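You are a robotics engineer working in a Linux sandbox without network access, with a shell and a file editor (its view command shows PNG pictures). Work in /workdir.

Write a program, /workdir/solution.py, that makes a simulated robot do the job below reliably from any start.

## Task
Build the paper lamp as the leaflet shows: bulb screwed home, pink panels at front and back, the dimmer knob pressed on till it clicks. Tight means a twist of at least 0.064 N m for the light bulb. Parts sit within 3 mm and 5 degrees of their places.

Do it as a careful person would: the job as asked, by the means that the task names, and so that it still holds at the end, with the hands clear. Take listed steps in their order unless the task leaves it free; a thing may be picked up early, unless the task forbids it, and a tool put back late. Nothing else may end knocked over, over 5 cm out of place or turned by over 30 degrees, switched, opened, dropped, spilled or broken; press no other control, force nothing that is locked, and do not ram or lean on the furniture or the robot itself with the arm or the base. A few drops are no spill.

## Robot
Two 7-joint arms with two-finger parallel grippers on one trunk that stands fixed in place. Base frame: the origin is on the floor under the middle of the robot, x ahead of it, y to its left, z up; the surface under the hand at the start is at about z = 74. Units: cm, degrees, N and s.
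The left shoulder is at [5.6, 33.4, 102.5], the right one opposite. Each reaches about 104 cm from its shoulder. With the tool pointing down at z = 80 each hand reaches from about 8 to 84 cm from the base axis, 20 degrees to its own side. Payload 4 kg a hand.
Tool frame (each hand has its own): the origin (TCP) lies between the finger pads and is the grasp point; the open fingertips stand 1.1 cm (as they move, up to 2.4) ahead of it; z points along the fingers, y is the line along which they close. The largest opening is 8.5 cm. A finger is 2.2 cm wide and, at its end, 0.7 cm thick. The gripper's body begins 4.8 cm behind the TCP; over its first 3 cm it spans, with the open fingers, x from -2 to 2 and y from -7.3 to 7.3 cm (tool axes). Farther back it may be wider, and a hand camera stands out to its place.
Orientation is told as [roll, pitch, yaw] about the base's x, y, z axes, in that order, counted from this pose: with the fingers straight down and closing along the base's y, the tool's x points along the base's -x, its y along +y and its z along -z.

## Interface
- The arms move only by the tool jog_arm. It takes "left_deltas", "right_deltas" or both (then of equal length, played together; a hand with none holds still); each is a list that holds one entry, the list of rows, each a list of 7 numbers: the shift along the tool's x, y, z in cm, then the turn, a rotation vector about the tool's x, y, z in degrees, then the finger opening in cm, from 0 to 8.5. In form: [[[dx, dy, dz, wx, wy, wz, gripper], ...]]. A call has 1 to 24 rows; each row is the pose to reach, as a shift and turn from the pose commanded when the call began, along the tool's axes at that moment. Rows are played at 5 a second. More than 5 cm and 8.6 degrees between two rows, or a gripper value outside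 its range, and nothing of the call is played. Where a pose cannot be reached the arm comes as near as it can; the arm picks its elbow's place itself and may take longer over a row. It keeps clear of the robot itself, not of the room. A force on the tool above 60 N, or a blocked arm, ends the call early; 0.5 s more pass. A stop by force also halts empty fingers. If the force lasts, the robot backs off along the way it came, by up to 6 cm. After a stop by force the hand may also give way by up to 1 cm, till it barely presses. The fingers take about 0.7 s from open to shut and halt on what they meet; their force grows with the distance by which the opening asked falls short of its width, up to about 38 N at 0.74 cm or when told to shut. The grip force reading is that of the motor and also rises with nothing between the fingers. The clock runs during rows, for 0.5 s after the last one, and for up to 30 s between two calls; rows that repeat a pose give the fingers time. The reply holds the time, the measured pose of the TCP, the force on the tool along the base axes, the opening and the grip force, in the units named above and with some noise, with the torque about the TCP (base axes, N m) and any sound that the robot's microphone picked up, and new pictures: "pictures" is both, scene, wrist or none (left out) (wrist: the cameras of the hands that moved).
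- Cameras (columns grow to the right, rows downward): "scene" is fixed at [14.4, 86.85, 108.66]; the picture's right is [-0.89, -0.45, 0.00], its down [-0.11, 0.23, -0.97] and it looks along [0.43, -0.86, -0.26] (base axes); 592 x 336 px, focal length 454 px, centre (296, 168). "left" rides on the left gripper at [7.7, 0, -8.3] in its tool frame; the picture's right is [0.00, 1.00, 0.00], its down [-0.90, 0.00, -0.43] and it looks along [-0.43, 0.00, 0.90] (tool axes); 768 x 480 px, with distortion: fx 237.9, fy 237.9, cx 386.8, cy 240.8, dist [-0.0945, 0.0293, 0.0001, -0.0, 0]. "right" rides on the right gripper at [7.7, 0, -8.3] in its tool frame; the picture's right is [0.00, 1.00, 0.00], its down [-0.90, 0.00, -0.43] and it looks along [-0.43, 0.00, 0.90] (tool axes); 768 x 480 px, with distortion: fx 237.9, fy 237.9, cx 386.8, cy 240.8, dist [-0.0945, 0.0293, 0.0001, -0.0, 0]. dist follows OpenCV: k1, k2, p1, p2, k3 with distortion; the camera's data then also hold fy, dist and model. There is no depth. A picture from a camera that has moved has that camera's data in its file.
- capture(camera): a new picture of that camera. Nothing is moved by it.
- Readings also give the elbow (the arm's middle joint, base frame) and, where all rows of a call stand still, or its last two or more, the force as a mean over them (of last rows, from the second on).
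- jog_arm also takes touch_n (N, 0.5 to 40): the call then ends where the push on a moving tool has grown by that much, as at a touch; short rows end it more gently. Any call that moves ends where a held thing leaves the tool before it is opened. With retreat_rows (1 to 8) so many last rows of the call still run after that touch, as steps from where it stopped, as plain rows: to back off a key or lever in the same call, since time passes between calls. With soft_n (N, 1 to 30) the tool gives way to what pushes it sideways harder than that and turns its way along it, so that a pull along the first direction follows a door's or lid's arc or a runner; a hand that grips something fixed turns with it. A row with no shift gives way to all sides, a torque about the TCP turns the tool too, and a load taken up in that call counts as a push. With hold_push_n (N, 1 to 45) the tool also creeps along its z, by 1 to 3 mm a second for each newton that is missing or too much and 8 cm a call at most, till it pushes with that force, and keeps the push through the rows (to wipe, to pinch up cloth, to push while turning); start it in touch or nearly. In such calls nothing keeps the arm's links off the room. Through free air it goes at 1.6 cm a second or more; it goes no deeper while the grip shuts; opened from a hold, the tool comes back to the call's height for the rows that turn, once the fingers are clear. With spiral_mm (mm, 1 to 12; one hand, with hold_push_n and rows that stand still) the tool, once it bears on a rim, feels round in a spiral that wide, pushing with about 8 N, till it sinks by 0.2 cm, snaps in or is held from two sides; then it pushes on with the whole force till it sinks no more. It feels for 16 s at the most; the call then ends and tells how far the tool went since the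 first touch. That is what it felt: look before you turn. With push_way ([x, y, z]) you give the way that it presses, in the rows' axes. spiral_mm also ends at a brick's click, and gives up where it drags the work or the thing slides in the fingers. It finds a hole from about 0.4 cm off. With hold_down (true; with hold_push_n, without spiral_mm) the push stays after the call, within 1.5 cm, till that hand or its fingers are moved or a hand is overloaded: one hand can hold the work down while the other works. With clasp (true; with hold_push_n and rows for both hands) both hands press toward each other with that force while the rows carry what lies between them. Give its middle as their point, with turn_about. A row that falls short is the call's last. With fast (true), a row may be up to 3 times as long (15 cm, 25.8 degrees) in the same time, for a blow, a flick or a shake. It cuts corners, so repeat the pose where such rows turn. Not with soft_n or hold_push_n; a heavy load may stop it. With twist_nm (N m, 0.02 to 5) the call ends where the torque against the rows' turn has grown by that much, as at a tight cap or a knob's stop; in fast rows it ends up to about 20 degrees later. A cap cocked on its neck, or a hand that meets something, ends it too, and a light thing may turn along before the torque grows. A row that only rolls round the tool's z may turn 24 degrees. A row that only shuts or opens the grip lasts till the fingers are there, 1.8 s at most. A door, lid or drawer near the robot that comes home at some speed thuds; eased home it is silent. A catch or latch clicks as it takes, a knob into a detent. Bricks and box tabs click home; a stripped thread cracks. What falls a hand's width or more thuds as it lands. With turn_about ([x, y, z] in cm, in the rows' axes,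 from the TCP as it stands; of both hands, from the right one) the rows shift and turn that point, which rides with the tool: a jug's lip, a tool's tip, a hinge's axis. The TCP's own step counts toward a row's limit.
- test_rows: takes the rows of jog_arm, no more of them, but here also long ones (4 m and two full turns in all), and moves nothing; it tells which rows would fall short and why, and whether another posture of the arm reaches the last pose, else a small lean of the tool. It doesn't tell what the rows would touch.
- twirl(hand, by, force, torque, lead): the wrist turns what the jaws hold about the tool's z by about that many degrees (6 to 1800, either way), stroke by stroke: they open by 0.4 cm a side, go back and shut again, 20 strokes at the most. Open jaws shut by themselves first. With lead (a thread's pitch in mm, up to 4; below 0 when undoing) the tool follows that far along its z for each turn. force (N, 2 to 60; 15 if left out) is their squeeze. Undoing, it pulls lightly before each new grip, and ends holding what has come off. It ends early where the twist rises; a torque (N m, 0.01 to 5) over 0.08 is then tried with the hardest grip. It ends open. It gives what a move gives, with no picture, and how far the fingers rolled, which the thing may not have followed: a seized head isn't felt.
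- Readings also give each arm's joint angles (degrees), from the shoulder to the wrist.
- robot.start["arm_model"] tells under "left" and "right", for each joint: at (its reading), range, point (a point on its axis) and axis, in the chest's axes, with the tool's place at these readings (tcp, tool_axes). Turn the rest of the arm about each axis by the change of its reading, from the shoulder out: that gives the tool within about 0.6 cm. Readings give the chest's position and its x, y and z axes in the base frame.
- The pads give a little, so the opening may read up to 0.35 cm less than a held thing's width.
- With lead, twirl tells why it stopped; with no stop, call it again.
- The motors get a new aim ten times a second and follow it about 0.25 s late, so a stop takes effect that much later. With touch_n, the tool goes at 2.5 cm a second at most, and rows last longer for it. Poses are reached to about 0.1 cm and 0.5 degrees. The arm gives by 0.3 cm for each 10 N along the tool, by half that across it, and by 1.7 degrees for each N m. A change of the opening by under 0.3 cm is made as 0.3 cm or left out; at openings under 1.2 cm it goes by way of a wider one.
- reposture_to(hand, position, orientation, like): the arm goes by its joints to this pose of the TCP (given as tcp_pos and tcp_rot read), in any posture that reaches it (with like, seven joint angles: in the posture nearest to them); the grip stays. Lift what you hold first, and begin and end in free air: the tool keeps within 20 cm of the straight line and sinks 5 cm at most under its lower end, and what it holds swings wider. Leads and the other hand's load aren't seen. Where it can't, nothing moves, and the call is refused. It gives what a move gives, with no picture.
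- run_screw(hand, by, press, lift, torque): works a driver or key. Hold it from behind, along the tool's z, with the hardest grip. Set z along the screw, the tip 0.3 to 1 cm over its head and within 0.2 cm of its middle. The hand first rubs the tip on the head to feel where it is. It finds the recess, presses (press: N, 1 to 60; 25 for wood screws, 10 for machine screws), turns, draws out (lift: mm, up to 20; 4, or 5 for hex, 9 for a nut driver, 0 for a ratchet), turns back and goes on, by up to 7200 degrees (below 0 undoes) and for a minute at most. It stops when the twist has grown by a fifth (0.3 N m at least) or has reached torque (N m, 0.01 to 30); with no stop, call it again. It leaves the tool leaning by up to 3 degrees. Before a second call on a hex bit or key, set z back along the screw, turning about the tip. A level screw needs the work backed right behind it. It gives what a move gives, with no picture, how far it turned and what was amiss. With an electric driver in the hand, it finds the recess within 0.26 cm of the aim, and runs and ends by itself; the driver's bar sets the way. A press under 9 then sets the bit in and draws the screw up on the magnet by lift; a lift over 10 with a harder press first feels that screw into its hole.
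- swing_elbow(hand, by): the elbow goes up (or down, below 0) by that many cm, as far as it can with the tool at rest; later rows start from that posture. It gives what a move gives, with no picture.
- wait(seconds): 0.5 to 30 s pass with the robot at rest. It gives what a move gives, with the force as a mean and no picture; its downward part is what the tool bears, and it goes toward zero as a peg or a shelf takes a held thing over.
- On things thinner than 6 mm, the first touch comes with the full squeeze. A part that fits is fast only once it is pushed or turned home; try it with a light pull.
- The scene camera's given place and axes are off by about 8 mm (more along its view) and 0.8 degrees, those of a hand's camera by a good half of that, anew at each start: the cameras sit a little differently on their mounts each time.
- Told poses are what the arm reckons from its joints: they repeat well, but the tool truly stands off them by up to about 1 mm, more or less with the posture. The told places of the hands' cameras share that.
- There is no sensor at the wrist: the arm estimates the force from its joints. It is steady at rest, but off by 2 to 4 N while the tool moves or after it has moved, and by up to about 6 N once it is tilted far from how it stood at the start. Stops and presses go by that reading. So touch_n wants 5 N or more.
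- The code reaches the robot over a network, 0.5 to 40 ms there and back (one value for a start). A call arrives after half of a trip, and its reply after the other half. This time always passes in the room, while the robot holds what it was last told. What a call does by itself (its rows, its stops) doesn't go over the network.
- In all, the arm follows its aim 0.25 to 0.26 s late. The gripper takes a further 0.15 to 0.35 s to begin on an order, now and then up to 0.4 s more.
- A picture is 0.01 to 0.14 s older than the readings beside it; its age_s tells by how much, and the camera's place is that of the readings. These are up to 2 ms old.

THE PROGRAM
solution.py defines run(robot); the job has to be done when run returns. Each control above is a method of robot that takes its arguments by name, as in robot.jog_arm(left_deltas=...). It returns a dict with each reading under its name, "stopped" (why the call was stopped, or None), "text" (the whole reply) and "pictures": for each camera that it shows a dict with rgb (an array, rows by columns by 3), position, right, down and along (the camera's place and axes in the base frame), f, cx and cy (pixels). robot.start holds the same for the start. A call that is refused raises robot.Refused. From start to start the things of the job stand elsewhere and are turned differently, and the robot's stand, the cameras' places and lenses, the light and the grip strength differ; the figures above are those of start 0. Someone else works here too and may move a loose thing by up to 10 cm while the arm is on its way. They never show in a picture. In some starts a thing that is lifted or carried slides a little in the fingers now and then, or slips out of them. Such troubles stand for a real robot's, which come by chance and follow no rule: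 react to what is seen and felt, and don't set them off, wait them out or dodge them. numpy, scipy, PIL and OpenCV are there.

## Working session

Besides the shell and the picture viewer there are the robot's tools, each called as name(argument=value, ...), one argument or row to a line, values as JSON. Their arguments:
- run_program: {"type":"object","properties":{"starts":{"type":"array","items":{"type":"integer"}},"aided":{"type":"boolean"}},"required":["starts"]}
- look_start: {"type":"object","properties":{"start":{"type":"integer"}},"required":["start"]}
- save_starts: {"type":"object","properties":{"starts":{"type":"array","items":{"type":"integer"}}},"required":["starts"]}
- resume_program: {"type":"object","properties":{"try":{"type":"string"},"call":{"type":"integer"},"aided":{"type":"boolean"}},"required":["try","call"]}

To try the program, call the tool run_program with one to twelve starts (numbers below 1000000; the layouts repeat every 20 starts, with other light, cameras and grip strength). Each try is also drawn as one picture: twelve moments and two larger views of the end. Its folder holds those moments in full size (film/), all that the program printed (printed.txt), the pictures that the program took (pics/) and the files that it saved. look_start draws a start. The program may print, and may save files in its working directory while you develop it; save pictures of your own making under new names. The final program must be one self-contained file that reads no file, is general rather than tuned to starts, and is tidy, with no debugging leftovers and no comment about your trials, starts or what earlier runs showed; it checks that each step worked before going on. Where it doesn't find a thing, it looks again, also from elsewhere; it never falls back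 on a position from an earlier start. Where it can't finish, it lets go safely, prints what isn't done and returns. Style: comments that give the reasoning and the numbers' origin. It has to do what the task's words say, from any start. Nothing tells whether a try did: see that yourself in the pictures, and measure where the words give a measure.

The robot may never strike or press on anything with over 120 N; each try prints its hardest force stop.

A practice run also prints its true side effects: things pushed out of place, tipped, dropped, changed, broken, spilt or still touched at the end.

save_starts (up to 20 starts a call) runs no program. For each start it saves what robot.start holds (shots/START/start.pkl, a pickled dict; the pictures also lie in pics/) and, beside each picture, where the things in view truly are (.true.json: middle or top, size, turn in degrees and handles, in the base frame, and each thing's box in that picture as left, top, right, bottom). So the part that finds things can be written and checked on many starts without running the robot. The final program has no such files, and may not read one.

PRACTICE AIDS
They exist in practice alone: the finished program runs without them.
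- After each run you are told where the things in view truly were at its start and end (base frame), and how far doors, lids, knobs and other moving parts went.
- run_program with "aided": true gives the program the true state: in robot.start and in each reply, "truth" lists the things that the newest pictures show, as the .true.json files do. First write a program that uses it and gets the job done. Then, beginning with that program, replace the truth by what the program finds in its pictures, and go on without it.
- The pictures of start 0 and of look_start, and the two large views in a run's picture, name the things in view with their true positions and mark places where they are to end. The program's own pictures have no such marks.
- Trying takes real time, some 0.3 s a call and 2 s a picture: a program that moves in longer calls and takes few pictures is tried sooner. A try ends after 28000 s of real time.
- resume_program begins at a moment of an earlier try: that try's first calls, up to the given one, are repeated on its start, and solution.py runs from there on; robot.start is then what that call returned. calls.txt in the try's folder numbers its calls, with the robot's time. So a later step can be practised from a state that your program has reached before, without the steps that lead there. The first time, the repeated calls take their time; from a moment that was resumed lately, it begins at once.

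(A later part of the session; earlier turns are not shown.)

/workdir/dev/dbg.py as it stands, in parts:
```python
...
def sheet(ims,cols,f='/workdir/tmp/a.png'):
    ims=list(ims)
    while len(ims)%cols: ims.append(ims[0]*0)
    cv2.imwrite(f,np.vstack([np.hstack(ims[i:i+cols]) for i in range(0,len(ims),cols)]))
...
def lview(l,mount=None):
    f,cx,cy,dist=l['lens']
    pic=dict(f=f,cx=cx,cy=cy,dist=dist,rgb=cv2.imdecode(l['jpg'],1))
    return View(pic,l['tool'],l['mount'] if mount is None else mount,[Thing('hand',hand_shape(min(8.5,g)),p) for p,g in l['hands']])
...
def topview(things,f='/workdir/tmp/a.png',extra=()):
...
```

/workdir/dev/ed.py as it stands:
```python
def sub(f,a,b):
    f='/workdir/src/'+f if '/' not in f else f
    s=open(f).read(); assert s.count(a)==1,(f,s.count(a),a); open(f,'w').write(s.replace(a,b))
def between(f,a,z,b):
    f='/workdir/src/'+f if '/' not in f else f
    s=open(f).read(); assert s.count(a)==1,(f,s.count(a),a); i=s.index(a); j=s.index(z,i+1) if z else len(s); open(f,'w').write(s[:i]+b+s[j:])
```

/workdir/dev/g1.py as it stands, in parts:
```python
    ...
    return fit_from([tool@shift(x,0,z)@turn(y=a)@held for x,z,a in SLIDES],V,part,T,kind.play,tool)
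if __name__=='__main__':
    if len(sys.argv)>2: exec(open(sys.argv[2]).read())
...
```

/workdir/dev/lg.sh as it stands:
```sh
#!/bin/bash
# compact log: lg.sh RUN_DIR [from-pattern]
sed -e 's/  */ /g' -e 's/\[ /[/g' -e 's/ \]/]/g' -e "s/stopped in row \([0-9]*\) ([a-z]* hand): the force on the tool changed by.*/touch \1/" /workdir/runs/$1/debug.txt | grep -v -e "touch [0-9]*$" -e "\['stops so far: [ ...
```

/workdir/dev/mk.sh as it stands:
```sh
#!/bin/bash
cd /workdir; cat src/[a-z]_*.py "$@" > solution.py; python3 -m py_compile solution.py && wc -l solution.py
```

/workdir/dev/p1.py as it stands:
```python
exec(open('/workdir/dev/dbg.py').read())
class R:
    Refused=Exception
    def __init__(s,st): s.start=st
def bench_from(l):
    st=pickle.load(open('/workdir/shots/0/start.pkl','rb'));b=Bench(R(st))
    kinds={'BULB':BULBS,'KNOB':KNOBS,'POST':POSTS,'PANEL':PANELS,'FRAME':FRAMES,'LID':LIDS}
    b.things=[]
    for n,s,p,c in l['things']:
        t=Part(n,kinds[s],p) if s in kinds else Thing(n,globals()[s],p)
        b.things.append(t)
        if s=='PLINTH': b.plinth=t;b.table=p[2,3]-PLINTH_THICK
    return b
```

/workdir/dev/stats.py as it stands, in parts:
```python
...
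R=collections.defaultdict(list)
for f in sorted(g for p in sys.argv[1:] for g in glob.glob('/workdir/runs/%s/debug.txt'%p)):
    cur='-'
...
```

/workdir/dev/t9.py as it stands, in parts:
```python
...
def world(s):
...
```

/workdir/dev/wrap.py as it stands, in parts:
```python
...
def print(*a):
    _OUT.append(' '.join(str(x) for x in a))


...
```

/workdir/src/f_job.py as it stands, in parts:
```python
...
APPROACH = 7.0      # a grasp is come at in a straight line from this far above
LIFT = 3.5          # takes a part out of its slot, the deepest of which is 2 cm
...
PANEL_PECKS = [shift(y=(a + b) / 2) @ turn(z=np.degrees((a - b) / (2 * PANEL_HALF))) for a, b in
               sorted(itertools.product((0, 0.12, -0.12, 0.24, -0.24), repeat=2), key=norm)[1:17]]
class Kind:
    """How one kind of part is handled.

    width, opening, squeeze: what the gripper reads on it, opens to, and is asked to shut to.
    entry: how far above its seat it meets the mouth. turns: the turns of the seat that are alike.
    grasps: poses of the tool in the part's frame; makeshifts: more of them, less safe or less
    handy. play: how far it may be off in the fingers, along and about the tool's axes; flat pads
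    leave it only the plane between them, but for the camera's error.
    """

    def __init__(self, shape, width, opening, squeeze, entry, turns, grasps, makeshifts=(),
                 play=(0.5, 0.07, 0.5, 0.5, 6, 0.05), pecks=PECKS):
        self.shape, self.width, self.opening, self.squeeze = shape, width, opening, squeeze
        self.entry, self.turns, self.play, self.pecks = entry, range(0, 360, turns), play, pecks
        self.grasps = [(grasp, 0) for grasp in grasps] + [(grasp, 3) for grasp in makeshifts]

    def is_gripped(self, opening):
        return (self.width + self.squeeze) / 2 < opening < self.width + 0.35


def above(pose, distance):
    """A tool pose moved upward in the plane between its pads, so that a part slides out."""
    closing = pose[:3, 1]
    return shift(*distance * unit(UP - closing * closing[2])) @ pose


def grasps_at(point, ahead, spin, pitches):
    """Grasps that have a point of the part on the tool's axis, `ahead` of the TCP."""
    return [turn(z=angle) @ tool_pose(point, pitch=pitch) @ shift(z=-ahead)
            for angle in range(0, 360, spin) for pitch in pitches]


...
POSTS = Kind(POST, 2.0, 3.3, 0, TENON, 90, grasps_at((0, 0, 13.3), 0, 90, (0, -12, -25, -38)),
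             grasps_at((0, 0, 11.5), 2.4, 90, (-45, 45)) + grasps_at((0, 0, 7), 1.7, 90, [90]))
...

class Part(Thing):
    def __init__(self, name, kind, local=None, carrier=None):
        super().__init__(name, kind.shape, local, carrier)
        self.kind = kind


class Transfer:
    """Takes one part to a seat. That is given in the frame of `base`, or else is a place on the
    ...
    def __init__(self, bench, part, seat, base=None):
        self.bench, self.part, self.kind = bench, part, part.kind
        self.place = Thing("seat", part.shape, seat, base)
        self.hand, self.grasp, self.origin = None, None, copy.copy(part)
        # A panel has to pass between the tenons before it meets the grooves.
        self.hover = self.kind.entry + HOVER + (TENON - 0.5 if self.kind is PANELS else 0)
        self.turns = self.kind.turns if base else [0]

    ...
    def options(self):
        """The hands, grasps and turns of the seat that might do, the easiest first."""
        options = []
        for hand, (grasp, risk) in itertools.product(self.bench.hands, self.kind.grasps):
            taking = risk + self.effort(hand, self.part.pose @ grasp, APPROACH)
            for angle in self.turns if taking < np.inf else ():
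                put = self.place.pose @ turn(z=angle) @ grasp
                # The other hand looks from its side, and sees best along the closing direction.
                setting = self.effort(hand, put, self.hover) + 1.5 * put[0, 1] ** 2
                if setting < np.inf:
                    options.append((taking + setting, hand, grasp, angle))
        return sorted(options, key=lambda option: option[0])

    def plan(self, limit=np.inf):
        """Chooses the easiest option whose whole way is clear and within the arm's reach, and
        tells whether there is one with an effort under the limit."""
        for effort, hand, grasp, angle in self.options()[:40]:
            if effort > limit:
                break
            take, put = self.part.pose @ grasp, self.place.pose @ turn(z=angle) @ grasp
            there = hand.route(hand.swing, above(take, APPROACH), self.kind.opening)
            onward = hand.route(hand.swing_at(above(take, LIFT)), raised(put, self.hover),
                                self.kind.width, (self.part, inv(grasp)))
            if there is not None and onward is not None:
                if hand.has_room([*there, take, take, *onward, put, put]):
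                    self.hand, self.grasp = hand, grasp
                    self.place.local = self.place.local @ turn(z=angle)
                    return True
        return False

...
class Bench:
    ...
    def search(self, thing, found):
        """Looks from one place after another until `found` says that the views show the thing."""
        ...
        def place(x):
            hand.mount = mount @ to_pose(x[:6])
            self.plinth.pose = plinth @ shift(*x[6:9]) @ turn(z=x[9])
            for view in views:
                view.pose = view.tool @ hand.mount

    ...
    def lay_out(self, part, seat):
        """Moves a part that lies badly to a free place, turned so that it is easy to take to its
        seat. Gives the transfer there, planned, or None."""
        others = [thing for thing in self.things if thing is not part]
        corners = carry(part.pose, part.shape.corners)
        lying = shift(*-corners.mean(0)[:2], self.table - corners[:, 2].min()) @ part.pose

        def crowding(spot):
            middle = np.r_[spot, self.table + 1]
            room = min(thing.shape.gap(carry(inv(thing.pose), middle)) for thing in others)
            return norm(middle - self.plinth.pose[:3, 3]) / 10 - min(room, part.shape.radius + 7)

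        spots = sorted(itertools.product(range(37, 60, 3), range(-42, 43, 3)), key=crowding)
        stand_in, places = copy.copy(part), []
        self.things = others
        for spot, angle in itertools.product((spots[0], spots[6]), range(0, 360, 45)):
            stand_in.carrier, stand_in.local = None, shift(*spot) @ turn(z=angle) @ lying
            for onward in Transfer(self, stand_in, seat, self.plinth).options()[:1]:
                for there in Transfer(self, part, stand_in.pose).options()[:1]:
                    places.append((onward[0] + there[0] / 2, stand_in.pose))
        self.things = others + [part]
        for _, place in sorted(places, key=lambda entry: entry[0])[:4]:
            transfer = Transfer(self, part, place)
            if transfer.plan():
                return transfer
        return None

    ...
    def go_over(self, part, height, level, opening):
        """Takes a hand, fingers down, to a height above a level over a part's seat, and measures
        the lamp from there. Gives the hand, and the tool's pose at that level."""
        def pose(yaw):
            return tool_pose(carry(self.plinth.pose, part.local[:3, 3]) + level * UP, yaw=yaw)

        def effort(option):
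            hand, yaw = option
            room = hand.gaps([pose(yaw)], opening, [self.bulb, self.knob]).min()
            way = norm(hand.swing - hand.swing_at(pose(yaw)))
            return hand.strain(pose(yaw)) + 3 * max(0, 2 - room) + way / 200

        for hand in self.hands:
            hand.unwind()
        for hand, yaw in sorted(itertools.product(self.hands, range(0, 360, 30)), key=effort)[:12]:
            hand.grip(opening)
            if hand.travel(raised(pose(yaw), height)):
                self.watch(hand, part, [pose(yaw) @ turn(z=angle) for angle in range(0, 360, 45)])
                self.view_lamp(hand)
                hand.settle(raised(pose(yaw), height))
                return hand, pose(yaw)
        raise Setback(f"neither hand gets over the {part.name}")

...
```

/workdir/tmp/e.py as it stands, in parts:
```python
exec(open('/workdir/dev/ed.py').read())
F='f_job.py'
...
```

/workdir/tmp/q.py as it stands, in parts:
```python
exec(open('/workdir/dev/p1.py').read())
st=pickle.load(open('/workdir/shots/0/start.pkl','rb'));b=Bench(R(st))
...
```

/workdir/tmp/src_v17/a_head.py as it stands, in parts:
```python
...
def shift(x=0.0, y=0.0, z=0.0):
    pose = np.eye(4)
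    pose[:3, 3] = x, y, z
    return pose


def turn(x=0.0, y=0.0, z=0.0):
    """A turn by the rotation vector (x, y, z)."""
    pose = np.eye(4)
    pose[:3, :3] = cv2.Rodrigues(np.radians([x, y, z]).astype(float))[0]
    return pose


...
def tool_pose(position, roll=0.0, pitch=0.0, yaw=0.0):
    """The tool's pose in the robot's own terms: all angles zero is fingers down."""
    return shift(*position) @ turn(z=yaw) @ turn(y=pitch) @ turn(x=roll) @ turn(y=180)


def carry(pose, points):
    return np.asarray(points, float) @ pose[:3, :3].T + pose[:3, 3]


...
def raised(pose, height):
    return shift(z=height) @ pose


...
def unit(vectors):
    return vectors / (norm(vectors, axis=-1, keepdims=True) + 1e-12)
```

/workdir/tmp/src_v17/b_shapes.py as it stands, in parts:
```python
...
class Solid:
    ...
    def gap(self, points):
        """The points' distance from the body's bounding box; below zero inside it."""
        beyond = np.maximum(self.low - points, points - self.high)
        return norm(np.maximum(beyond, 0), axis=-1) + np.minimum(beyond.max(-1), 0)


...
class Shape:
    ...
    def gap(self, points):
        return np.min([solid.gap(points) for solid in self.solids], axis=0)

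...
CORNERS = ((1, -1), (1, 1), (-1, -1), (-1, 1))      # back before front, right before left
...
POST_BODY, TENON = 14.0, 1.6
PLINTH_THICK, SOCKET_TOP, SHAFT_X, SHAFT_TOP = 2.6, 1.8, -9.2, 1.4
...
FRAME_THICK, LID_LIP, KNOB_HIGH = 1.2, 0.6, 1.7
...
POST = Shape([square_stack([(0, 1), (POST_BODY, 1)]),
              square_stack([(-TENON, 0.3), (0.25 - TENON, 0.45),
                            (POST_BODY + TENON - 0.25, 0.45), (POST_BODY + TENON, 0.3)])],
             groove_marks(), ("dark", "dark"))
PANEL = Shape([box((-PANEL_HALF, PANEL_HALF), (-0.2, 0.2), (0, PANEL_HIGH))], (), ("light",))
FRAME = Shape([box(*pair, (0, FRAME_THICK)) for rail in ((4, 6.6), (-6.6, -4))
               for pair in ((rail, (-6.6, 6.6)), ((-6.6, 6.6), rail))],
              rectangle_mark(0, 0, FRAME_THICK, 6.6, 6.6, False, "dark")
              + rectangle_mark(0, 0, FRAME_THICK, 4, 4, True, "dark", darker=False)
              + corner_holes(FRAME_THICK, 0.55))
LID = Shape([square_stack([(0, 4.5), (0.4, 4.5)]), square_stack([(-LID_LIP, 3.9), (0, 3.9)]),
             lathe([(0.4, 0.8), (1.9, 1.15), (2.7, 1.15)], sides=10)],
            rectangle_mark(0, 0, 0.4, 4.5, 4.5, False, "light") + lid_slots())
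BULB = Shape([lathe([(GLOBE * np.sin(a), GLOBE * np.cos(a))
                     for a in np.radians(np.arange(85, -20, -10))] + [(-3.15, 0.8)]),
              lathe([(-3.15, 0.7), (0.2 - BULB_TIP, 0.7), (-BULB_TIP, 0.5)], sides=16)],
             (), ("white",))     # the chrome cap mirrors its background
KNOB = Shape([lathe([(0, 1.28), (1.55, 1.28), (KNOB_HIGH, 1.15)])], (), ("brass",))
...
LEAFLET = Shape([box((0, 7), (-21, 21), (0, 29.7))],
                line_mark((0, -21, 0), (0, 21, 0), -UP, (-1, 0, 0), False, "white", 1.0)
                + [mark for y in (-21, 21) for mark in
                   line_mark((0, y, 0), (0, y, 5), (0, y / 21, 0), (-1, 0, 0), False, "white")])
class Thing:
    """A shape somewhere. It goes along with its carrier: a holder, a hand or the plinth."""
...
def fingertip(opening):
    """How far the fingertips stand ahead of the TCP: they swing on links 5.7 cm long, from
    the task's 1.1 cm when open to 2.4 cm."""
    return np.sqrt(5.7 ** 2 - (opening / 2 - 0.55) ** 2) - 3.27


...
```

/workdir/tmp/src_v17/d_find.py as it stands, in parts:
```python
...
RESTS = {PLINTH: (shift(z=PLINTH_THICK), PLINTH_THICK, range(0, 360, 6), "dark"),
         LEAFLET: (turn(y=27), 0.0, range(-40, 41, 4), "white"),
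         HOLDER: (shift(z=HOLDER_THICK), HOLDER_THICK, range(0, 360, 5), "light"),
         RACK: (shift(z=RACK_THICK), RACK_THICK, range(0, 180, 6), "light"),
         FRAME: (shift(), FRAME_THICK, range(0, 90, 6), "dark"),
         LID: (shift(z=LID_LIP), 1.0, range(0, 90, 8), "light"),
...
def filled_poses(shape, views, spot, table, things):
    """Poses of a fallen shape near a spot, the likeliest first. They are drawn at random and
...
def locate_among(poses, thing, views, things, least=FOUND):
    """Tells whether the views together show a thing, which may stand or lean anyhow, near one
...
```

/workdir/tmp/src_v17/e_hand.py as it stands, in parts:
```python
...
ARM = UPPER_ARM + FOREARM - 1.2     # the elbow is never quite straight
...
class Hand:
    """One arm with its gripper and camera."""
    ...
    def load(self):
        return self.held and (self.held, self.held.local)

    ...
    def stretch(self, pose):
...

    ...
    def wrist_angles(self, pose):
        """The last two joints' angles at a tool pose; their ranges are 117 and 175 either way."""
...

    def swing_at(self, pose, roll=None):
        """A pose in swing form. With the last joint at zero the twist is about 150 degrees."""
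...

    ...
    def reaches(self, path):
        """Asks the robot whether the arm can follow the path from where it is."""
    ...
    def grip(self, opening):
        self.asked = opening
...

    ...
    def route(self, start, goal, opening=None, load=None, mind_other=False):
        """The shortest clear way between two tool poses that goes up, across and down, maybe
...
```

```bash
cd /workdir && for s in 134 100 56; do echo $s; awk '/== white/{f=1} f' runs/020_start$s/debug.txt | grep -e SCAN -e '^==' -e sunk | cut -c1-200; done
```

```text
134
== white panel
SCAN y -0.34/-0.1-(14.1) -0.16/0.3+ -0.17/0.3+ -0.07/-0.2+ 0.10/-0.3-(14.1) 0.19/-0.2-(14.1) 0.08/0.3-(14.1) 0.14/0.2-(14.1) 0.21/-0.2-(14.1)
SCAN yaw 0.11/-2.2-(14.1) -0.02/-1.8-(14.1) 0.09/-1.3-(14.1) -0.03/-0.5-(14.1) -0.00/-0.0+ -0.04/0.5+ -0.03/0.5+ -0.08/1.7+ -0.08/1.8+
    sunk False 14.12 [-1.2, -0.5, 1.2]
    sunk True 0.15 [-1.3, -1.4, 6.1]
== white panel
SCAN y -0.20/-0.3-(14.1) -0.11/-0.2-(14.1) -0.22/-0.2-(14.1) -0.04/0.3+ -0.01/-0.2+ -0.01/-0.2+ -0.08/-0.2-(14.1) 0.15/-0.2-(14.0) 0.24/0.4-(14.1)
SCAN yaw 0.01/-2.1-(14.0) -0.01/-1.5-(14.1) -0.07/-1.0-(14.0) -0.04/-0.5-(14.1) -0.06/0.0-(14.0) -0.01/0.5+ 0.05/1.0+ -0.02/1.5-(14.1) 0.02/2.0-(14.0)
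    sunk True 0.04 [-1.9, -0.8, 5.5]
== pink panel
SCAN y -0.23/0.4-(14.0) -0.22/0.2-(14.0) -0.10/0.2-(14.0) 0.03/-0.3-(14.0) 0.03/-0.2+ 0.00/0.4+ 0.03/-0.1-(14.0) 0.03/-0.1+ 0.16/0.3+
SCAN yaw -0.06/-1.6-(14.0) 0.06/-1.6-(14.0) -0.04/-0.9+ -0.05/-0.4-(13.9) -0.04/0.1-(14.0) -0.11/0.3+ -0.04/1.1-(13.9) -0.01/1.6-(14.0) -0.03/2.0+
    sunk True -0.00 [-2.3, -0.4, 6.9]
== pink panel
SCAN y -0.22/0.3-(13.9) -0.19/0.2+ -0.08/-0.2-(13.9) -0.04/-0.2-(13.9) 0.00/0.4+ 0.06/-0.2+ 0.06/-0.2+ 0.19/-0.1+ 0.28/0.2-(13.9)
SCAN yaw -0.00/-2.0-(13.9) -0.04/-1.5-(13.9) -0.06/-1.1-(13.9) 0.08/-0.2+ 0.03/-0.3+ -0.07/0.6-(13.9) 0.02/1.0+ -0.11/1.5+ -0.01/2.0-(13.9)
    sunk False 13.92 [-1.0, 0.8, 1.1]
    sunk False 13.91 [-0.7, 0.9, 1.9]
    sunk True -0.11 [-3.0, 0.6, 4.5]
100
== white panel
SCAN y -0.22/-0.2-(14.1) -0.05/-0.2+ -0.13/0.3+ -0.03/0.2+ -0.03/-0.3+ 0.14/-0.3-(14.0) -0.01/0.1+ 0.15/-0.2-(14.1) 0.19/-0.2-(14.1)
SCAN yaw 0.02/-2.2-(14.1) -0.02/-1.8-(14.1) -0.03/-1.2-(14.0) -0.04/-0.7+ -0.09/-0.2+ -0.10/0.7+ 0.04/1.2+ -0.04/1.6+ -0.12/2.0+
    sunk True 0.05 [0.6, 0.8, 0.2]
== white panel
SCAN y -0.16/-0.0-(14.1) -0.15/0.1-(14.1) -0.04/-0.4+ -0.02/0.1+ 0.04/0.1+ 0.11/-0.0+ 0.14/-0.0+ 0.24/-0.0-(14.1) 0.29/0.1-(14.1)
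SCAN yaw 0.03/-2.0-(14.1) -0.03/-1.6-(14.1) 0.08/-0.8+ 0.09/-0.3+ -0.05/0.2+ 0.06/0.7+ 0.04/0.7+ -0.00/1.7+ 0.09/2.2-(14.0)
    sunk True 0.05 [-0.4, 0.4, 4.1]
== pink panel
SCAN y -0.20/-0.2-(14.0) -0.18/0.3-(14.0) -0.04/0.4-(14.0) -0.05/0.0+ -0.03/-0.1+ 0.04/-0.1+ 0.06/0.3+ 0.08/0.3+ 0.23/0.3+
SCAN yaw -0.01/-1.7-(14.0) -0.05/-1.7-(14.0) -0.03/-1.2-(14.0) 0.04/-0.6+ 0.01/-0.1+ 0.08/0.9+ -0.01/0.9-(14.0) -0.06/1.5+ 0.03/1.8-(14.0)
    sunk True -0.01 [-0.6, 0.0, 3.8]
== pink panel
SCAN y -0.17/-0.0+ -0.13/-0.0-(14.2) -0.12/-0.0+ -0.09/-0.0+ -0.01/0.1+ 0.07/-0.2+ 0.07/-0.1+ 0.13/-0.2+ 0.18/0.2-(14.1)
SCAN yaw 0.00/-2.1-(14.2) -0.01/-1.6-(14.1) 0.02/-0.6+ -0.02/-0.6+ -0.02/-0.1+ -0.03/0.5+ -0.01/1.0+ 0.12/2.0-(14.1) 0.04/2.0-(14.1)
    sunk True 0.17 [-0.1, 2.1, -1.5]
56
== white panel
SCAN y -0.14/0.1-(14.1) -0.18/0.3-(14.1) -0.17/0.1-(14.1) -0.16/0.2-(14.1) -0.06/0.5+ 0.09/-0.1+ 0.09/-0.1+ 0.06/-0.1+ 0.19/0.2-(14.1)
SCAN yaw 0.06/-2.4-(14.1) 0.02/-1.5+ -0.05/-1.0+ 0.00/-0.6+ -0.01/-0.6+ -0.02/0.9+ -0.02/0.9+ 0.05/1.4+ 0.00/2.0-(14.1)
    sunk True 0.06 [-0.3, -1.0, 5.3]
== white panel
SCAN y -0.36/0.0-(14.1) -0.23/0.0-(14.1) -0.00/0.0+ -0.06/0.0+ -0.04/0.0+ 0.08/0.0+ 0.08/0.0+ 0.18/0.0+ 0.19/-0.5-(14.0)
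SCAN yaw -0.03/-1.9-(14.0) -0.05/-1.5-(14.0) -0.01/-0.8+ 0.02/-0.1+ 0.00/0.3+ -0.01/0.3+ 0.15/0.9-(14.0) -0.01/1.4+ 0.20/1.9-(14.0)
    sunk True 0.06 [-0.6, 0.5, 0.7]
== pink panel
SCAN y -0.19/0.1+ -0.15/0.2+ -0.08/0.2+ -0.09/0.2+ -0.06/-0.4+ 0.03/0.2+ 0.09/0.1+ 0.20/0.2-(14.0) 0.33/0.2-(14.0)
SCAN yaw -0.04/-2.4+ 0.03/-1.8-(14.0) 0.01/-1.4+ 0.00/-0.9+ -0.04/0.0+ 0.02/0.5+ -0.02/1.0+ 0.01/1.5-(14.0) 0.01/2.0-(14.0)
    sunk True 0.04 [-0.9, -0.1, 3.9]
== pink panel
SCAN y -0.18/-0.2-(14.1) -0.13/-0.1+ -0.00/0.0+ -0.01/0.0+ 0.03/0.0+ 0.07/0.0+ 0.12/-0.1-(14.1) 0.21/-0.1-(14.1) 0.21/-0.2-(14.1)
SCAN yaw -0.02/-1.9-(14.2) 0.03/-1.4-(14.1) 0.09/-0.9-(14.1) 0.01/-0.4+ 0.00/0.1+ 0.00/0.1+ 0.00/1.1-(14.1) 0.03/1.1+ 0.09/2.0-(14.1)
    sunk True 0.00 [0.6, 0.0, 0.9]
```

```bash
cd /workdir && sed -i 's/play=(0.5, 0.07, 0.5, 0.5, 6, 0.05)/play=(0.5, 0.07, 0.5, 0.5, 6, 0.2)/' src/f_job.py && for s in 121 123 127 138; do echo $s; W=200 dev/lg.sh 019_start$s | grep -v -e '^ look' -e among -e '^ lamp' | awk '/DROP.*post/{f=1} f' | cut -c1-190| tail -32 | grep -v -e gauge -e ' near' -e peck; done
```

```text
121
 plan NONE 0
 lay out post
 plan NONE 1
 plan NONE 1
 plan NONE 1
 plan NONE 1
 plan NONE 0
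 lay out post
 plan NONE 1
 plan NONE 1
 plan NONE 1
 plan NONE 1
 plan NONE 0
 lay out post
 plan NONE 1
 plan NONE 1
 plan NONE 1
 plan NONE 1
 plan NONE 0
 lay out post
 plan NONE 1
 plan NONE 1
 plan NONE 1
 plan NONE 1
 plan NONE 0
 lay out post
 plan NONE 1
 plan NONE 1
 plan NONE 1
 plan NONE 1
Stopped: neither hand has a clear way with the post. Not done: posts, white panels, pink panels, top frame, lid.
calls 544 pictures 116 real 949 cpu 84
123
== post
 plan left [67.4 20.97 89.43 -12.21 -0.25 271.35] [47.57 -15.16 89.79 -0.35 -12.24 -0.62] grasp [0. 0. 13.3 0. 168. 0.]
 sunk True 0.06 [-1.0, 0.9, 4.1]
 check 0.62 [-0.03 0.05 0.04 0.14 -0.12 0.83]
== post
 plan left [67.05 25.97 89.39 0.06 -0.33 181.4] [47.86 -5.01 89.85 0.18 0.14 179.5] grasp [0. 0. 13.3 127.3 127.3 -0.]
DROP carry post
Setback: the post slipped out of the fingers.
 stock post 0.67 [56.82 13.21 75.13] lean 89 views 6 [((56.8, 13.3, 75.0), 132.0, 90)]
 check 0.67 [-13.41 3.79 -1.51 38.25 -102.68 -104.82]
 plan NONE 0
 lay out post
 plan right [56.79 13.19 76.83 0.46 -1.11 -138.94] [36.97 -42.01 76.76 0.46 -1.11 -138.94] grasp [0. 1.7 7. 69.3 -69.3 69.3]
 set down [31.72 -46.6 74.92 43.82 97.16 98.81]
 stock post 0.78 [37. -42.03 74.86] lean 90 views 4 [((37.0, -42.0, 75.0), 131.0, 90)]
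 plan NONE 0
 lay out post
 plan NONE 0
 lay out post
 plan NONE 0
 lay out post
 plan NONE 0
 lay out post
Stopped: neither hand has a clear way with the post. Not done: posts, white panels, pink panels, top frame, lid.
calls 521 pictures 98 real 879 cpu 65
127
DROP carry post
Setback: the post slipped out of the fingers.
 stock post 0.83 [61.85 3.99 76.24] lean 79 views 6 [((61.8, 4.0, 76.2), 91.0, 100)]
 check 0.83 [4.09 2. -1.52 -64.43 57.22 71.21]
 plan NONE 0
 lay out post
 plan NONE 0
 lay out post
 plan NONE 0
 lay out post
 plan NONE 0
 lay out post
 plan NONE 0
 lay out post
Stopped: neither hand has a clear way with the post. Not done: posts, white panels, pink panels, top frame, lid.
calls 321 pictures 65 real 548 cpu 40
138
DROP carry post
Setback: the post slipped out of the fingers.
 stock post 0.82 [74.35 5.09 74.98] lean 90 views 6 [((74.3, 5.1, 75.0), -8.0, 90)]
 check 0.82 [11.29 17.28 -1.54 90.18 -1.09 1.1]
 plan NONE 0
 lay out post
 plan NONE 0
 lay out post
 plan NONE 0
 lay out post
 plan NONE 0
 lay out post
 plan NONE 0
 lay out post
Stopped: neither hand has a clear way with the post. Not done: posts, white panels, pink panels, top frame, lid.
calls 244 pictures 50 real 424 cpu 30
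```

```bash
cd /workdir && cat > tmp/q2.py <<'E'
exec(open('/workdir/dev/p1.py').read())
import re
def scene(run,stock=-1):
    L=load(run);l=L[-1];b=bench_from(l)
    txt=open(glob.glob('/workdir/runs/%s/debug.txt'%run)[0]).read().split('\n')
    c=[x for x in txt if 'stock post' in x][-1];print(c[:150])
    mid=np.array(re.findall(r'\[([^\]]*)\]',c)[0].split(),float);t=eval(c[c.index('[(('):])[0]
    yaw=t[1];lean_=float(re.search(r'lean (\d+)',c).group(1))
    return b,mid,yaw,lean_,L
if __name__=='__main__':
  ims=[]
  for run in ('019_start121','019_start123','019_start127','019_start138'):
    b,mid,yaw,ln,L=scene(run)
    views=[lview(l) for l in L[-6:]]
    part=Part('post',POSTS,shift());others=list(b.things)
    ok=locate_among(filled_poses(POST,views,mid,b.table,others),part,views,others+[part])
    print(ok,part.pose.round(2))
    b.things.append(part);pickle.dump((b.things,b.table),open('/workdir/tmp/sc_%s.pkl'%run[-3:],'wb'))
    ims.append(topview(b.things))
  sheet(ims,2)
E
python3 tmp/q2.py
```

```text
  stock post 0.77 [53.34 11.95 74.97] lean 90 views 6 [((53.3, 11.9, 75.0), 150.0, 90)]
True [[-0.87 -0.02  0.5  49.85]
 [ 0.5   0.01  0.87  5.88]
 [-0.03  1.   -0.   74.97]
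 [ 0.    0.    0.    1.  ]]
  stock post 0.78 [ 37.   -42.03  74.86] lean 90 views 4 [((37.0, -42.0, 75.0), 131.0, 90)]
True [[  0.02   0.66  -0.75  42.27]
 [ -0.02  -0.75  -0.66 -37.4 ]
 [ -1.     0.03  -0.    74.87]
 [  0.     0.     0.     1.  ]]
  stock post 0.83 [61.85  3.99 76.24] lean 79 views 6 [((61.8, 4.0, 76.2), 91.0, 100)]
True [[ 0.08 -1.   -0.04 62.15]
 [ 0.19 -0.03  0.98 -2.88]
 [-0.98 -0.09  0.19 74.95]
 [ 0.    0.    0.    1.  ]]
  stock post 0.82 [74.35  5.09 74.98] lean 90 views 6 [((74.3, 5.1, 75.0), -8.0, 90)]
True [[-1.    0.03  0.   74.33]
 [-0.    0.   -1.   12.09]
 [-0.03 -1.   -0.   74.99]
 [ 0.    0.    0.    1.  ]]
```

View /workdir/tmp/a.png

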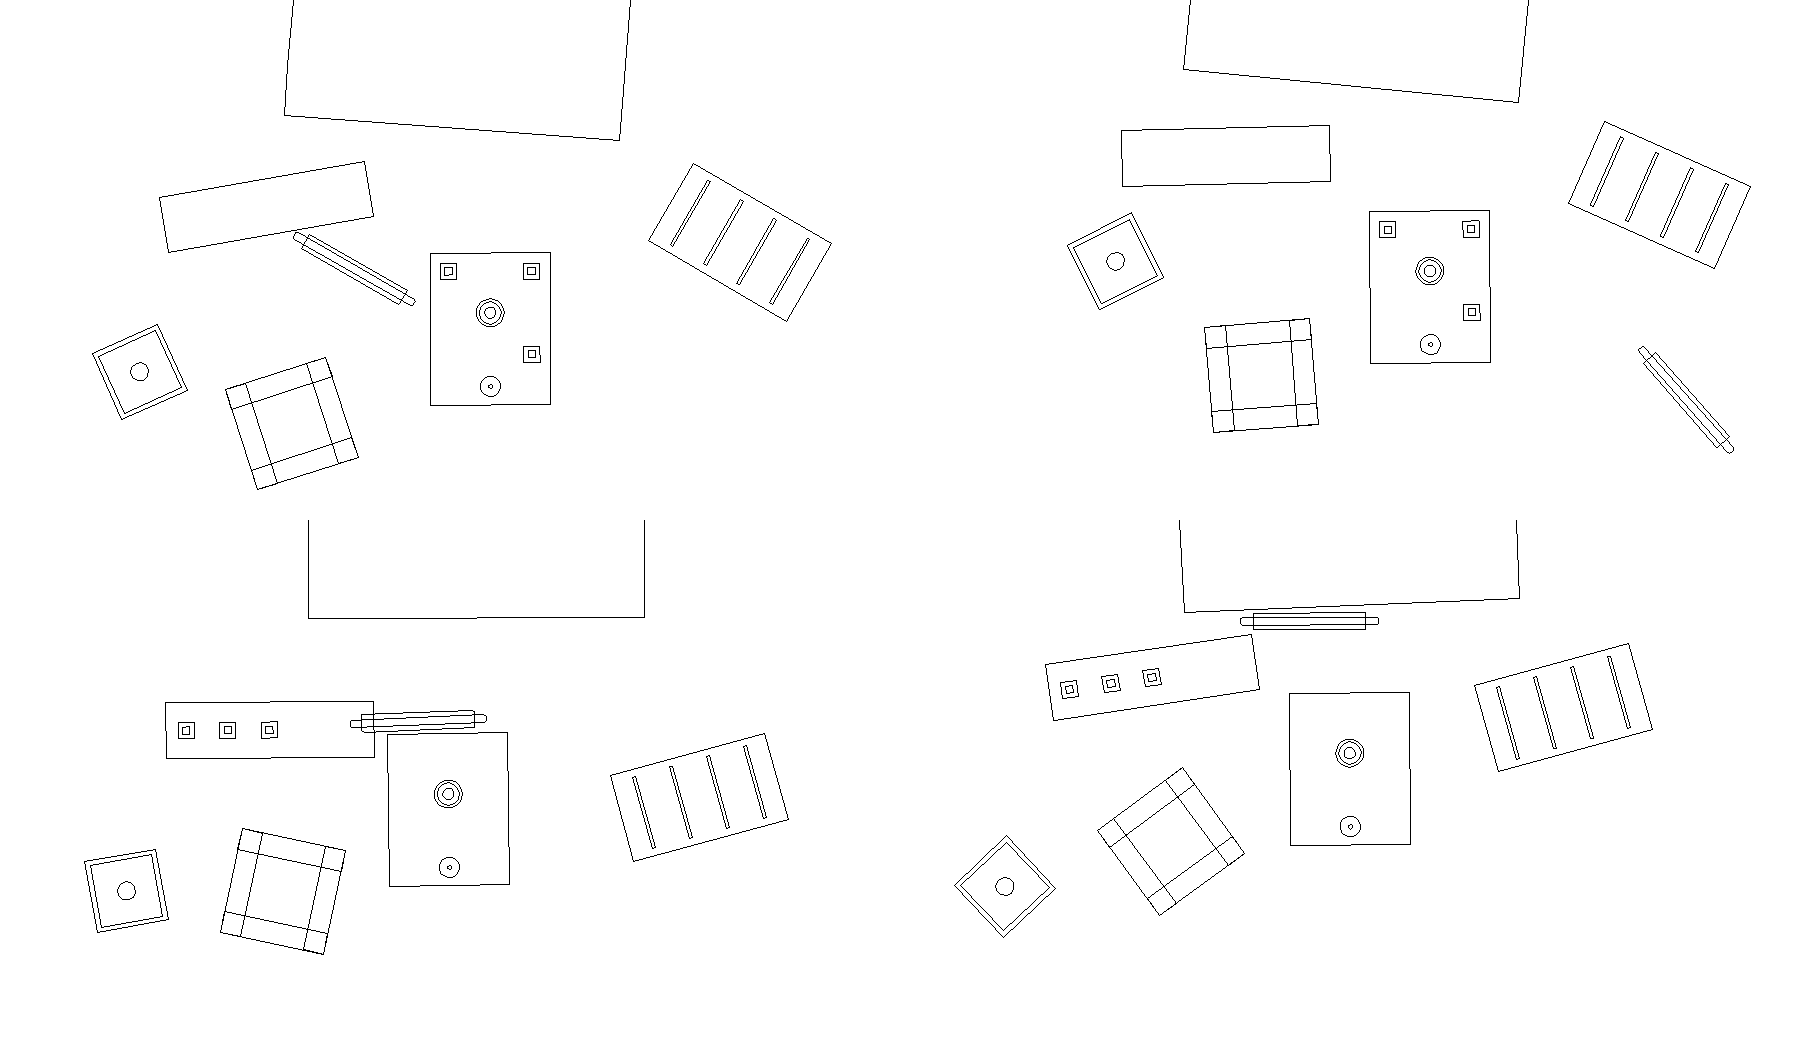

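```bash
cd /workdir && cat > tmp/q3.py <<'E'
exec(open('/workdir/dev/p1.py').read())
Hand.reaches=lambda s,p: max(map(s.stretch,p))<=ARM+.5
def scene(n):
    b=bench_from(load('019_start%s'%n)[-1]);things,b.table=pickle.load(open('/workdir/tmp/sc_%s.pkl'%n,'rb'))
    part=Part('post',POSTS,things[-1].pose);b.things.append(part)
    b.state=dict(b.state)
    for h in b.hands:
        b.state[h.name+'_tcp_pos']=h.home[:3,3];b.state[h.name+'_tcp_rot']=[0,0,120*h.side];b.state[h.name+'_joint angles']=[0]*6+[h.wrist_angles(h.home)[1]]
    return b,part
if __name__=='__main__':
    b,part=scene('121')
    _plan=Transfer.plan
    def plan(self,limit=np.inf):
        for effort,hand,grasp,angle in self.options()[:40]:
            take,put=self.part.pose@grasp,self.place.pose@turn(z=angle)@grasp
            there=hand.route(hand.swing,above(take,APPROACH),self.kind.opening)
            onward=hand.route(hand.swing_at(above(take,LIFT)),raised(put,self.hover),self.kind.width,(self.part,inv(grasp)))
            print(effort,hand.name,hand.swing_at(take),hand.swing_at(put),there is not None,onward is not None, hand.stretch(take),hand.stretch(put))
        return _plan(self,limit)
    Transfer.plan=plan
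    b.lay_out(part,shift(-5.2,5.2))
E
python3 tmp/q3.py
```

```text
8.740778023395789 left [ 53.3   11.97  76.67  -0.77  -1.32 240.12] [ 37.04 -26.99  76.69  -0.39   1.47 105.12] True False 51.35696941705756 68.40421131034627
10.292698312849822 right [  53.3    11.97   76.67   -0.77   -1.32 -119.88] [  37.04  -26.99   76.69   -0.39    1.47 -254.88] True True 65.58614534776066 32.868785855674716
```

```bash
cd /workdir && python3 - <<'E'
exec(open('/workdir/dev/ed.py').read())
f='f_job.py'
sub(f,'''entry: how far above its seat it meets the mouth. turns: the turns of the seat that are alike.''','''entry: how far above its seat it meets the mouth. turns: the ways round in which it fits.''')
sub(f,'''        self.entry, self.turns, self.play, self.pecks = entry, range(0, 360, turns), play, pecks
''','''        self.entry, self.turns, self.play, self.pecks = entry, turns, play, pecks
''')
between(f,'def grasps_at(','class Part(Thing)','''def every(degrees):
    return [turn(z=angle) for angle in range(0, 360, degrees)]


def either_end(poses):
    """The poses in a post's frame, and the same counted from its other end."""
    return poses + [shift(z=POST_BODY) @ turn(x=180) @ pose for pose in poses]


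def grasps_at(point, ahead, spin, pitches):
    """Grasps that have a point of the part on the tool's axis, `ahead` of the TCP."""
    return [spun @ tool_pose(point, pitch=pitch) @ shift(z=-ahead)
            for spun in every(spin) for pitch in pitches]


def tip_grasps(y, height, width, spin, pitches):
    """Grasps whose fingertips, 2.2 cm wide, reach down to a height and no farther."""
    return [grasp for pitch in pitches for grasp in grasps_at(
        (0, y, height + 1.1 * abs(np.sin(np.radians(pitch)))), fingertip(width), spin, [pitch])]


# The glass gets about 20 N, the rest the full grip. A lying bulb or a fallen post is taken at a
# slant, so that the hand is at a slant too, and not level, when the part is upright. In a tight
# spot the pads may take the globe high, or askew by as much as its neck tapers.
BULBS = Kind(BULB, 3.4, 4.8, 3.1, 0.9, every(30),
             grasps_at((0, 0, 0), 1.25, 45, (0, 30, -30, -38, -48, 53, 63, 78, -78)),
             [turn(*skew * RESTS[BULB][0][2, :3]) @ grasp for skew in (0, -22, 22)
              for grasp in grasps_at((0, 0, 0), 1.7, 180, (63, 78, 90, -48, -63, -78, -90))],
             (0.4, 0.05, 0.4, 5, 8, 5))
KNOBS = Kind(KNOB, 2.55, 4.2, 0, 0.85, every(45), tip_grasps(0, 0.3, 2.55, 30, [0]))
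POSTS = Kind(POST, 2.0, 3.3, 0, TENON, either_end(every(90)),
             grasps_at((0, 0, 13.3), 0, 90, (0, -12, -25, -38)),
             either_end(grasps_at((0, 0, 11.5), 2.4, 90, (-38, -45, -55, 45, 55))
                        + [grasp for z in (7.5, 10, 12.8)
                           for grasp in grasps_at((0, 0, z), 1.75, 90, (-90, 90))]))
PANELS = Kind(PANEL, 0.4, 2.8, 0, POST_BODY, every(180),
              grasps_at((0, 0, 12.6), 0, 180, (15, 0, -12, -25, -38)), pecks=PANEL_PECKS)
FRAMES = Kind(FRAME, 2.6, 4.6, 0, TENON, every(90),
              [grasp for y in (-5.3, 5.3) for grasp in tip_grasps(y, 0.2, 2.6, 90, (0, -10, -20))],
              play=(0.5, 0.05, 0.5, 2, 6, 0.5))
LIDS = Kind(LID, 2.16, 4.2, 0, LID_LIP, every(90), tip_grasps(0, 0.7, 2.2, 30, (0, -15, -30)),
            play=(0.3, 0.05, 0.3, 2, 6, 6))


''')
sub(f,'self.turns = self.kind.turns if base else [0]','self.turns = self.kind.turns if base else [turn()]')
sub(f,'''        """The hands, grasps and turns of the seat that might do, the easiest first."""''','''        """The hands, grasps and turns of the part that might do, the easiest first."""''')
sub(f,'''            for angle in self.turns if taking < np.inf else ():
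                put = self.place.pose @ turn(z=angle) @ grasp''','''            for turned in self.turns if taking < np.inf else ():
                put = self.place.pose @ turned @ grasp''')
sub(f,'options.append((taking + setting, hand, grasp, angle))','options.append((taking + setting, hand, grasp, turned))')
sub(f,'''        for effort, hand, grasp, angle in self.options()[:40]:''','''        for effort, hand, grasp, turned in self.options()[:40]:''')
sub(f,'self.part.pose @ grasp, self.place.pose @ turn(z=angle) @ grasp','self.part.pose @ grasp, self.place.pose @ turned @ grasp')
sub(f,'''                    self.hand, self.grasp = hand, grasp
                    self.place.local = self.place.local @ turn(z=angle)
''','''                    self.hand, self.grasp = hand, turned @ grasp
                    self.part.local = self.part.local @ inv(turned)
''')
between(f,'        def crowding(spot):','        self.things = others + [part]','''        def crowding(spot):
            middle = np.r_[spot, self.table + 1]
            room = min(thing.shape.gap(carry(inv(thing.pose), middle)) for thing in others)
            return norm(middle - self.plinth.pose[:3, 3]) / 10 - min(room, part.shape.radius + 7)

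        spots = []
        for spot in sorted(itertools.product(range(37, 62, 3), range(-45, 46, 3)), key=crowding):
            if len(spots) < 5 and all(norm(np.subtract(spot, other)) > 8 for other in spots):
                spots.append(spot)
        stand_in, places = copy.copy(part), []
        self.things = others
        for spot, turned in itertools.product(spots, every(45)):
            stand_in.carrier, stand_in.local = None, shift(*spot) @ turned @ lying
            if min(thing.shape.gap(carry(inv(thing.pose) @ stand_in.pose, outline)).min()
                   for thing in others) > 2:
                for there in Transfer(self, part, stand_in.pose).options()[:1]:
                    for onward in Transfer(self, stand_in, seat, self.plinth).options()[:1]:
                        places.append((onward[0] + there[0] / 2, stand_in.pose))
''')
sub(f,'''        corners = carry(part.pose, part.shape.corners)
        lying = shift(*-corners.mean(0)[:2], self.table - corners[:, 2].min()) @ part.pose
''','''        outline = np.vstack([solid.points for solid in part.shape.solids])
        points = carry(part.pose, outline)
        lying = shift(*-points.mean(0)[:2], self.table - points[:, 2].min()) @ part.pose
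''')
sub(f,'key=lambda entry: entry[0])[:4]:','key=lambda entry: entry[0])[:8]:')
E
grep -n "for angle in range(0, 360, 45)" src/f_job.py
sed -i 's/\[pose(yaw) @ turn(z=angle) for angle in range(0, 360, 45)\]/[pose(yaw) @ turned for turned in every(45)]/' src/f_job.py
cat > dev/fall.py <<'E'
exec(open('/workdir/dev/t9.py').read().split("if __name__")[0])
Hand.reaches=lambda s,p: max(map(s.stretch,p))<=ARM+.5
Hand.has_room=lambda s,p,push=True: s.reaches(p)
def homes(b):
    b.state=dict(b.state)
    for h in b.hands:
        b.state[h.name+'_tcp_pos']=h.home[:3,3];b.state[h.name+'_tcp_rot']=[0,0,120*h.side];b.state[h.name+'_joint angles']=[0]*6+[h.wrist_angles(h.home)[1]]
def attempt(b,part,seat,limit=np.inf):
    t0=time.time();tr=Transfer(b,part,seat,b.plinth)
    if tr.plan(limit): return 'direct %s'%tr.hand.name[0]
    a=b.lay_out(part,seat)
    if not a: return 'FAIL lay'+(' (direct later)' if Transfer(b,part,seat,b.plinth).plan() else '')
    e1=a.options()[0][0];p=a.place.pose
    if part.kind is POSTS:   # it falls flat
        z=unit(p[:3,2]*(1,1,0));c=carry(p,POST.middle);p=shift(c[0],c[1],b.table+1)@turn(z=np.degrees(np.arctan2(z[1],z[0])))@turn(y=90)@shift(*-POST.middle)
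    part.pose=p;tr=Transfer(b,part,seat,b.plinth);ok=tr.plan()
    return '%s %s%.1f %s -> %s%.1f %.0fs'%('laid' if ok else 'FAIL onward',a.hand.name[0],e1,carry(p,part.shape.middle)[:2].round(),ok and tr.hand.name[0],tr.options()[0][0] if ok else 0,time.time()-t0)
if __name__=='__main__':
  rng=np.random.default_rng(int(sys.argv[2]))
  for s in eval(sys.argv[1]):
    b=world(s);homes(b);k=rng.integers(4)
    b.things.append(Thing('leaflet',LEAFLET,shift(78,0,74)@turn(y=27)))
    b.bulb.carrier,b.bulb.local=b.plinth,shift(z=4.75);b.knob.carrier,b.knob.local=b.plinth,shift(SHAFT_X)
    posts=sorted(b.posts,key=lambda post:norm((post.pose-b.plinth.pose)[:2,3]));seats=[shift(a*5.2,c*5.2) for a,c in CORNERS]
    for p,seat in list(zip(posts,seats))[:k]: p.carrier,p.local=b.plinth,seat
    part=posts[k];o=part.pose[:3,3];part.carrier=None
    for _ in range(2000):
        c=o[:2]+rng.normal(0,8,2)+(-4,-3)
        part.local=shift(*c,75)@turn(z=rng.uniform(0,360))@turn(y=90)@shift(*-POST.middle)
        P=carry(part.pose,np.vstack([x.points for x in POST.solids]))
        if min(t.shape.gap(carry(inv(t.pose),P)).min() for t in b.things if t is not part)>0: break
    cv2.imwrite('/workdir/tmp/fall_%d.png'%s,topview(b.things))
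    print(s,k,c.round(),part.pose[:2,2].round(1),attempt(b,part,seats[k]),flush=True)
E
ls shots | tr '\n' ' '; (python3 dev/fall.py 'range(0,10)' 1 > tmp/f1.txt &  python3 dev/fall.py 'range(10,20)' 2 > tmp/f2.txt; wait); cat tmp/f1.txt tmp/f2.txt
cat > tmp/q4.py <<'E'
exec(open('/workdir/tmp/q3.py').read().split("if __name__")[0]);exec(open('/workdir/dev/fall.py').read().split("if __name__")[0].split('\n',1)[1]);import time
for n,seat in (('121',shift(-5.2,5.2)),('123',shift(-5.2,5.2)),('127',shift(5.2,-5.2)),('138',shift(5.2,-5.2))):
    b,part=scene(n);print(n,attempt(b,part,seat))
E
python3 tmp/q4.py
```

```text
587:                self.watch(hand, part, [pose(yaw) @ turn(z=angle) for angle in range(0, 360, 45)])
0 1 10 11 12 13 14 15 16 17 18 19 2 3 4 5 6 7 8 9 0 1 [57. 14.] [-0.8 -0.7] laid l5.5 [ 37. -18.] -> r6.3 11s
1 2 [46. 20.] [-0.1  1. ] direct l
2 1 [52. 19.] [-0.4 -0.9] direct l
3 3 [55. 14.] [-0.2  1. ] direct l
4 1 [63. 12.] [0. 1.] FAIL lay
5 0 [63. -4.] [ 0.5 -0.9] direct r
6 1 [ 64. -10.] [-0.7 -0.7] laid r4.9 [ 37. -45.] -> r8.1 6s
7 0 [54. 19.] [ 0.2 -1. ] direct l
8 0 [48. 15.] [0.9 0.5] direct r
9 3 [50. 37.] [0.7 0.7] direct l
10 3 [77. 33.] [0.4 0.9] direct l
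11 1 [73. 37.] [ 0.1 -1. ] direct l
12 3 [54. 34.] [0.4 0.9] direct l
13 1 [51.  6.] [-1.   0.1] direct r
14 2 [60. 18.] [-0.2  1. ] direct l
15 2 [78. 35.] [ 0.1 -1. ] FAIL lay
16 2 [55. 24.] [-0.5 -0.9] direct l
17 0 [57. -0.] [ 1.  -0.2] direct l
18 0 [60. 17.] [-0.4 -0.9] laid l6.7 [ 37. -21.] -> r6.0 10s
19 3 [27. 34.] [-0. -1.] direct rTraceback (most recent call last):
  File "/workdir/tmp/q4.py", line 1, in <module>
    exec(open('/workdir/tmp/q3.py').read().split("if __name__")[0]);exec(open('/workdir/dev/fall.py').read().split("if __name__")[0].split('\n',1)[1]);import time
                                                                         ~~~~~~~~~~~~~~~~~~~~~~~~~~~~~~~~~~~~~~~~~~~~~~~~~~~~~~~~~~~~~~~~~~~~~~~~~^^^
IndexError: list index out of range
```

```bash
cd /workdir && cat > tmp/q4.py <<'E'
exec(open('/workdir/dev/fall.py').read().split("\nif __name__")[0])
exec(open('/workdir/tmp/q3.py').read().split("\nif __name__")[0])
Hand.reaches=lambda s,p: max(map(s.stretch,p))<=ARM+.5
Hand.has_room=lambda s,p,push=True: s.reaches(p)
for n,seat in (('121',shift(-5.2,5.2)),('123',shift(-5.2,5.2)),('127',shift(5.2,-5.2)),('138',shift(5.2,-5.2))):
    b,part=scene(n);print(n,attempt(b,part,seat))
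sheet([cv2.imread('/workdir/tmp/fall_%d.png'%s) for s in (4,15)],2)
E
python3 tmp/q4.py
```

```text
121 laid l7.6 [ 37. -27.] -> r9.3 9s
123 direct r
127 direct l
138 FAIL lay
```

View /workdir/tmp/a.png

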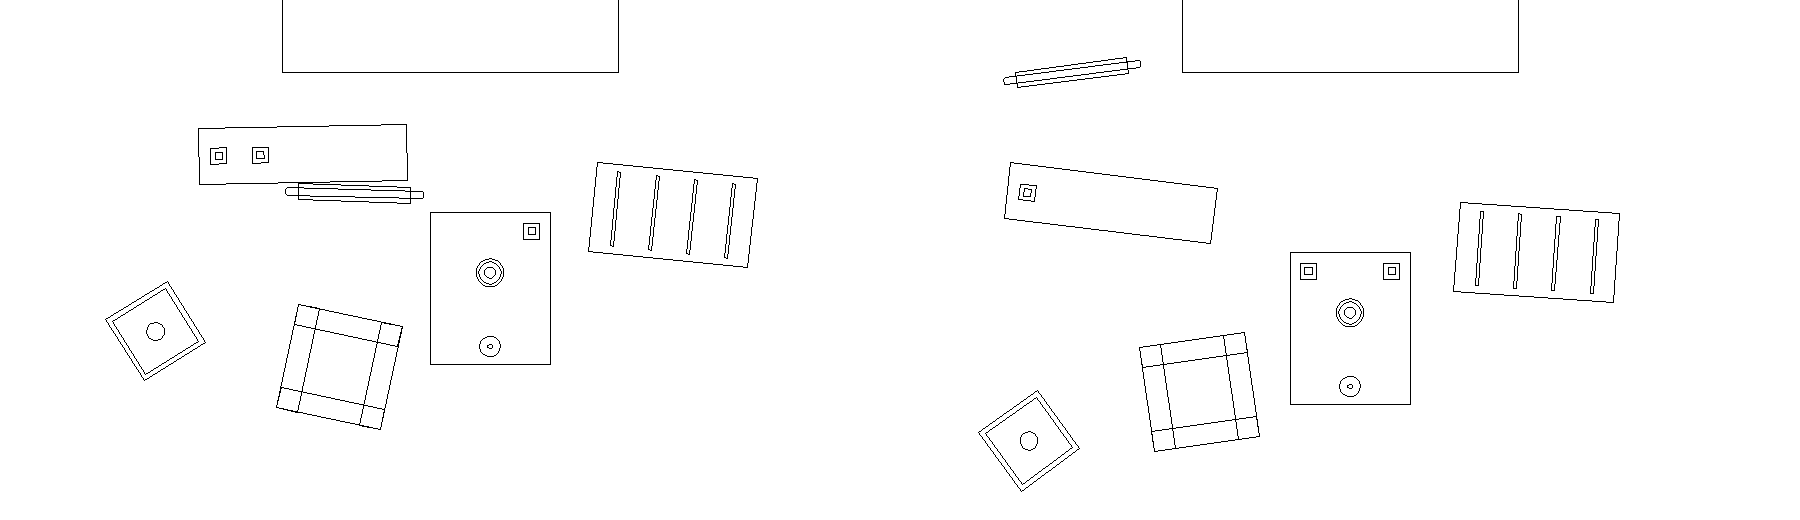

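```bash
cd /workdir && cp -r src tmp/src_v18 && dev/mk.sh dev/wrap.py
```

```text
1864 solution.py
```

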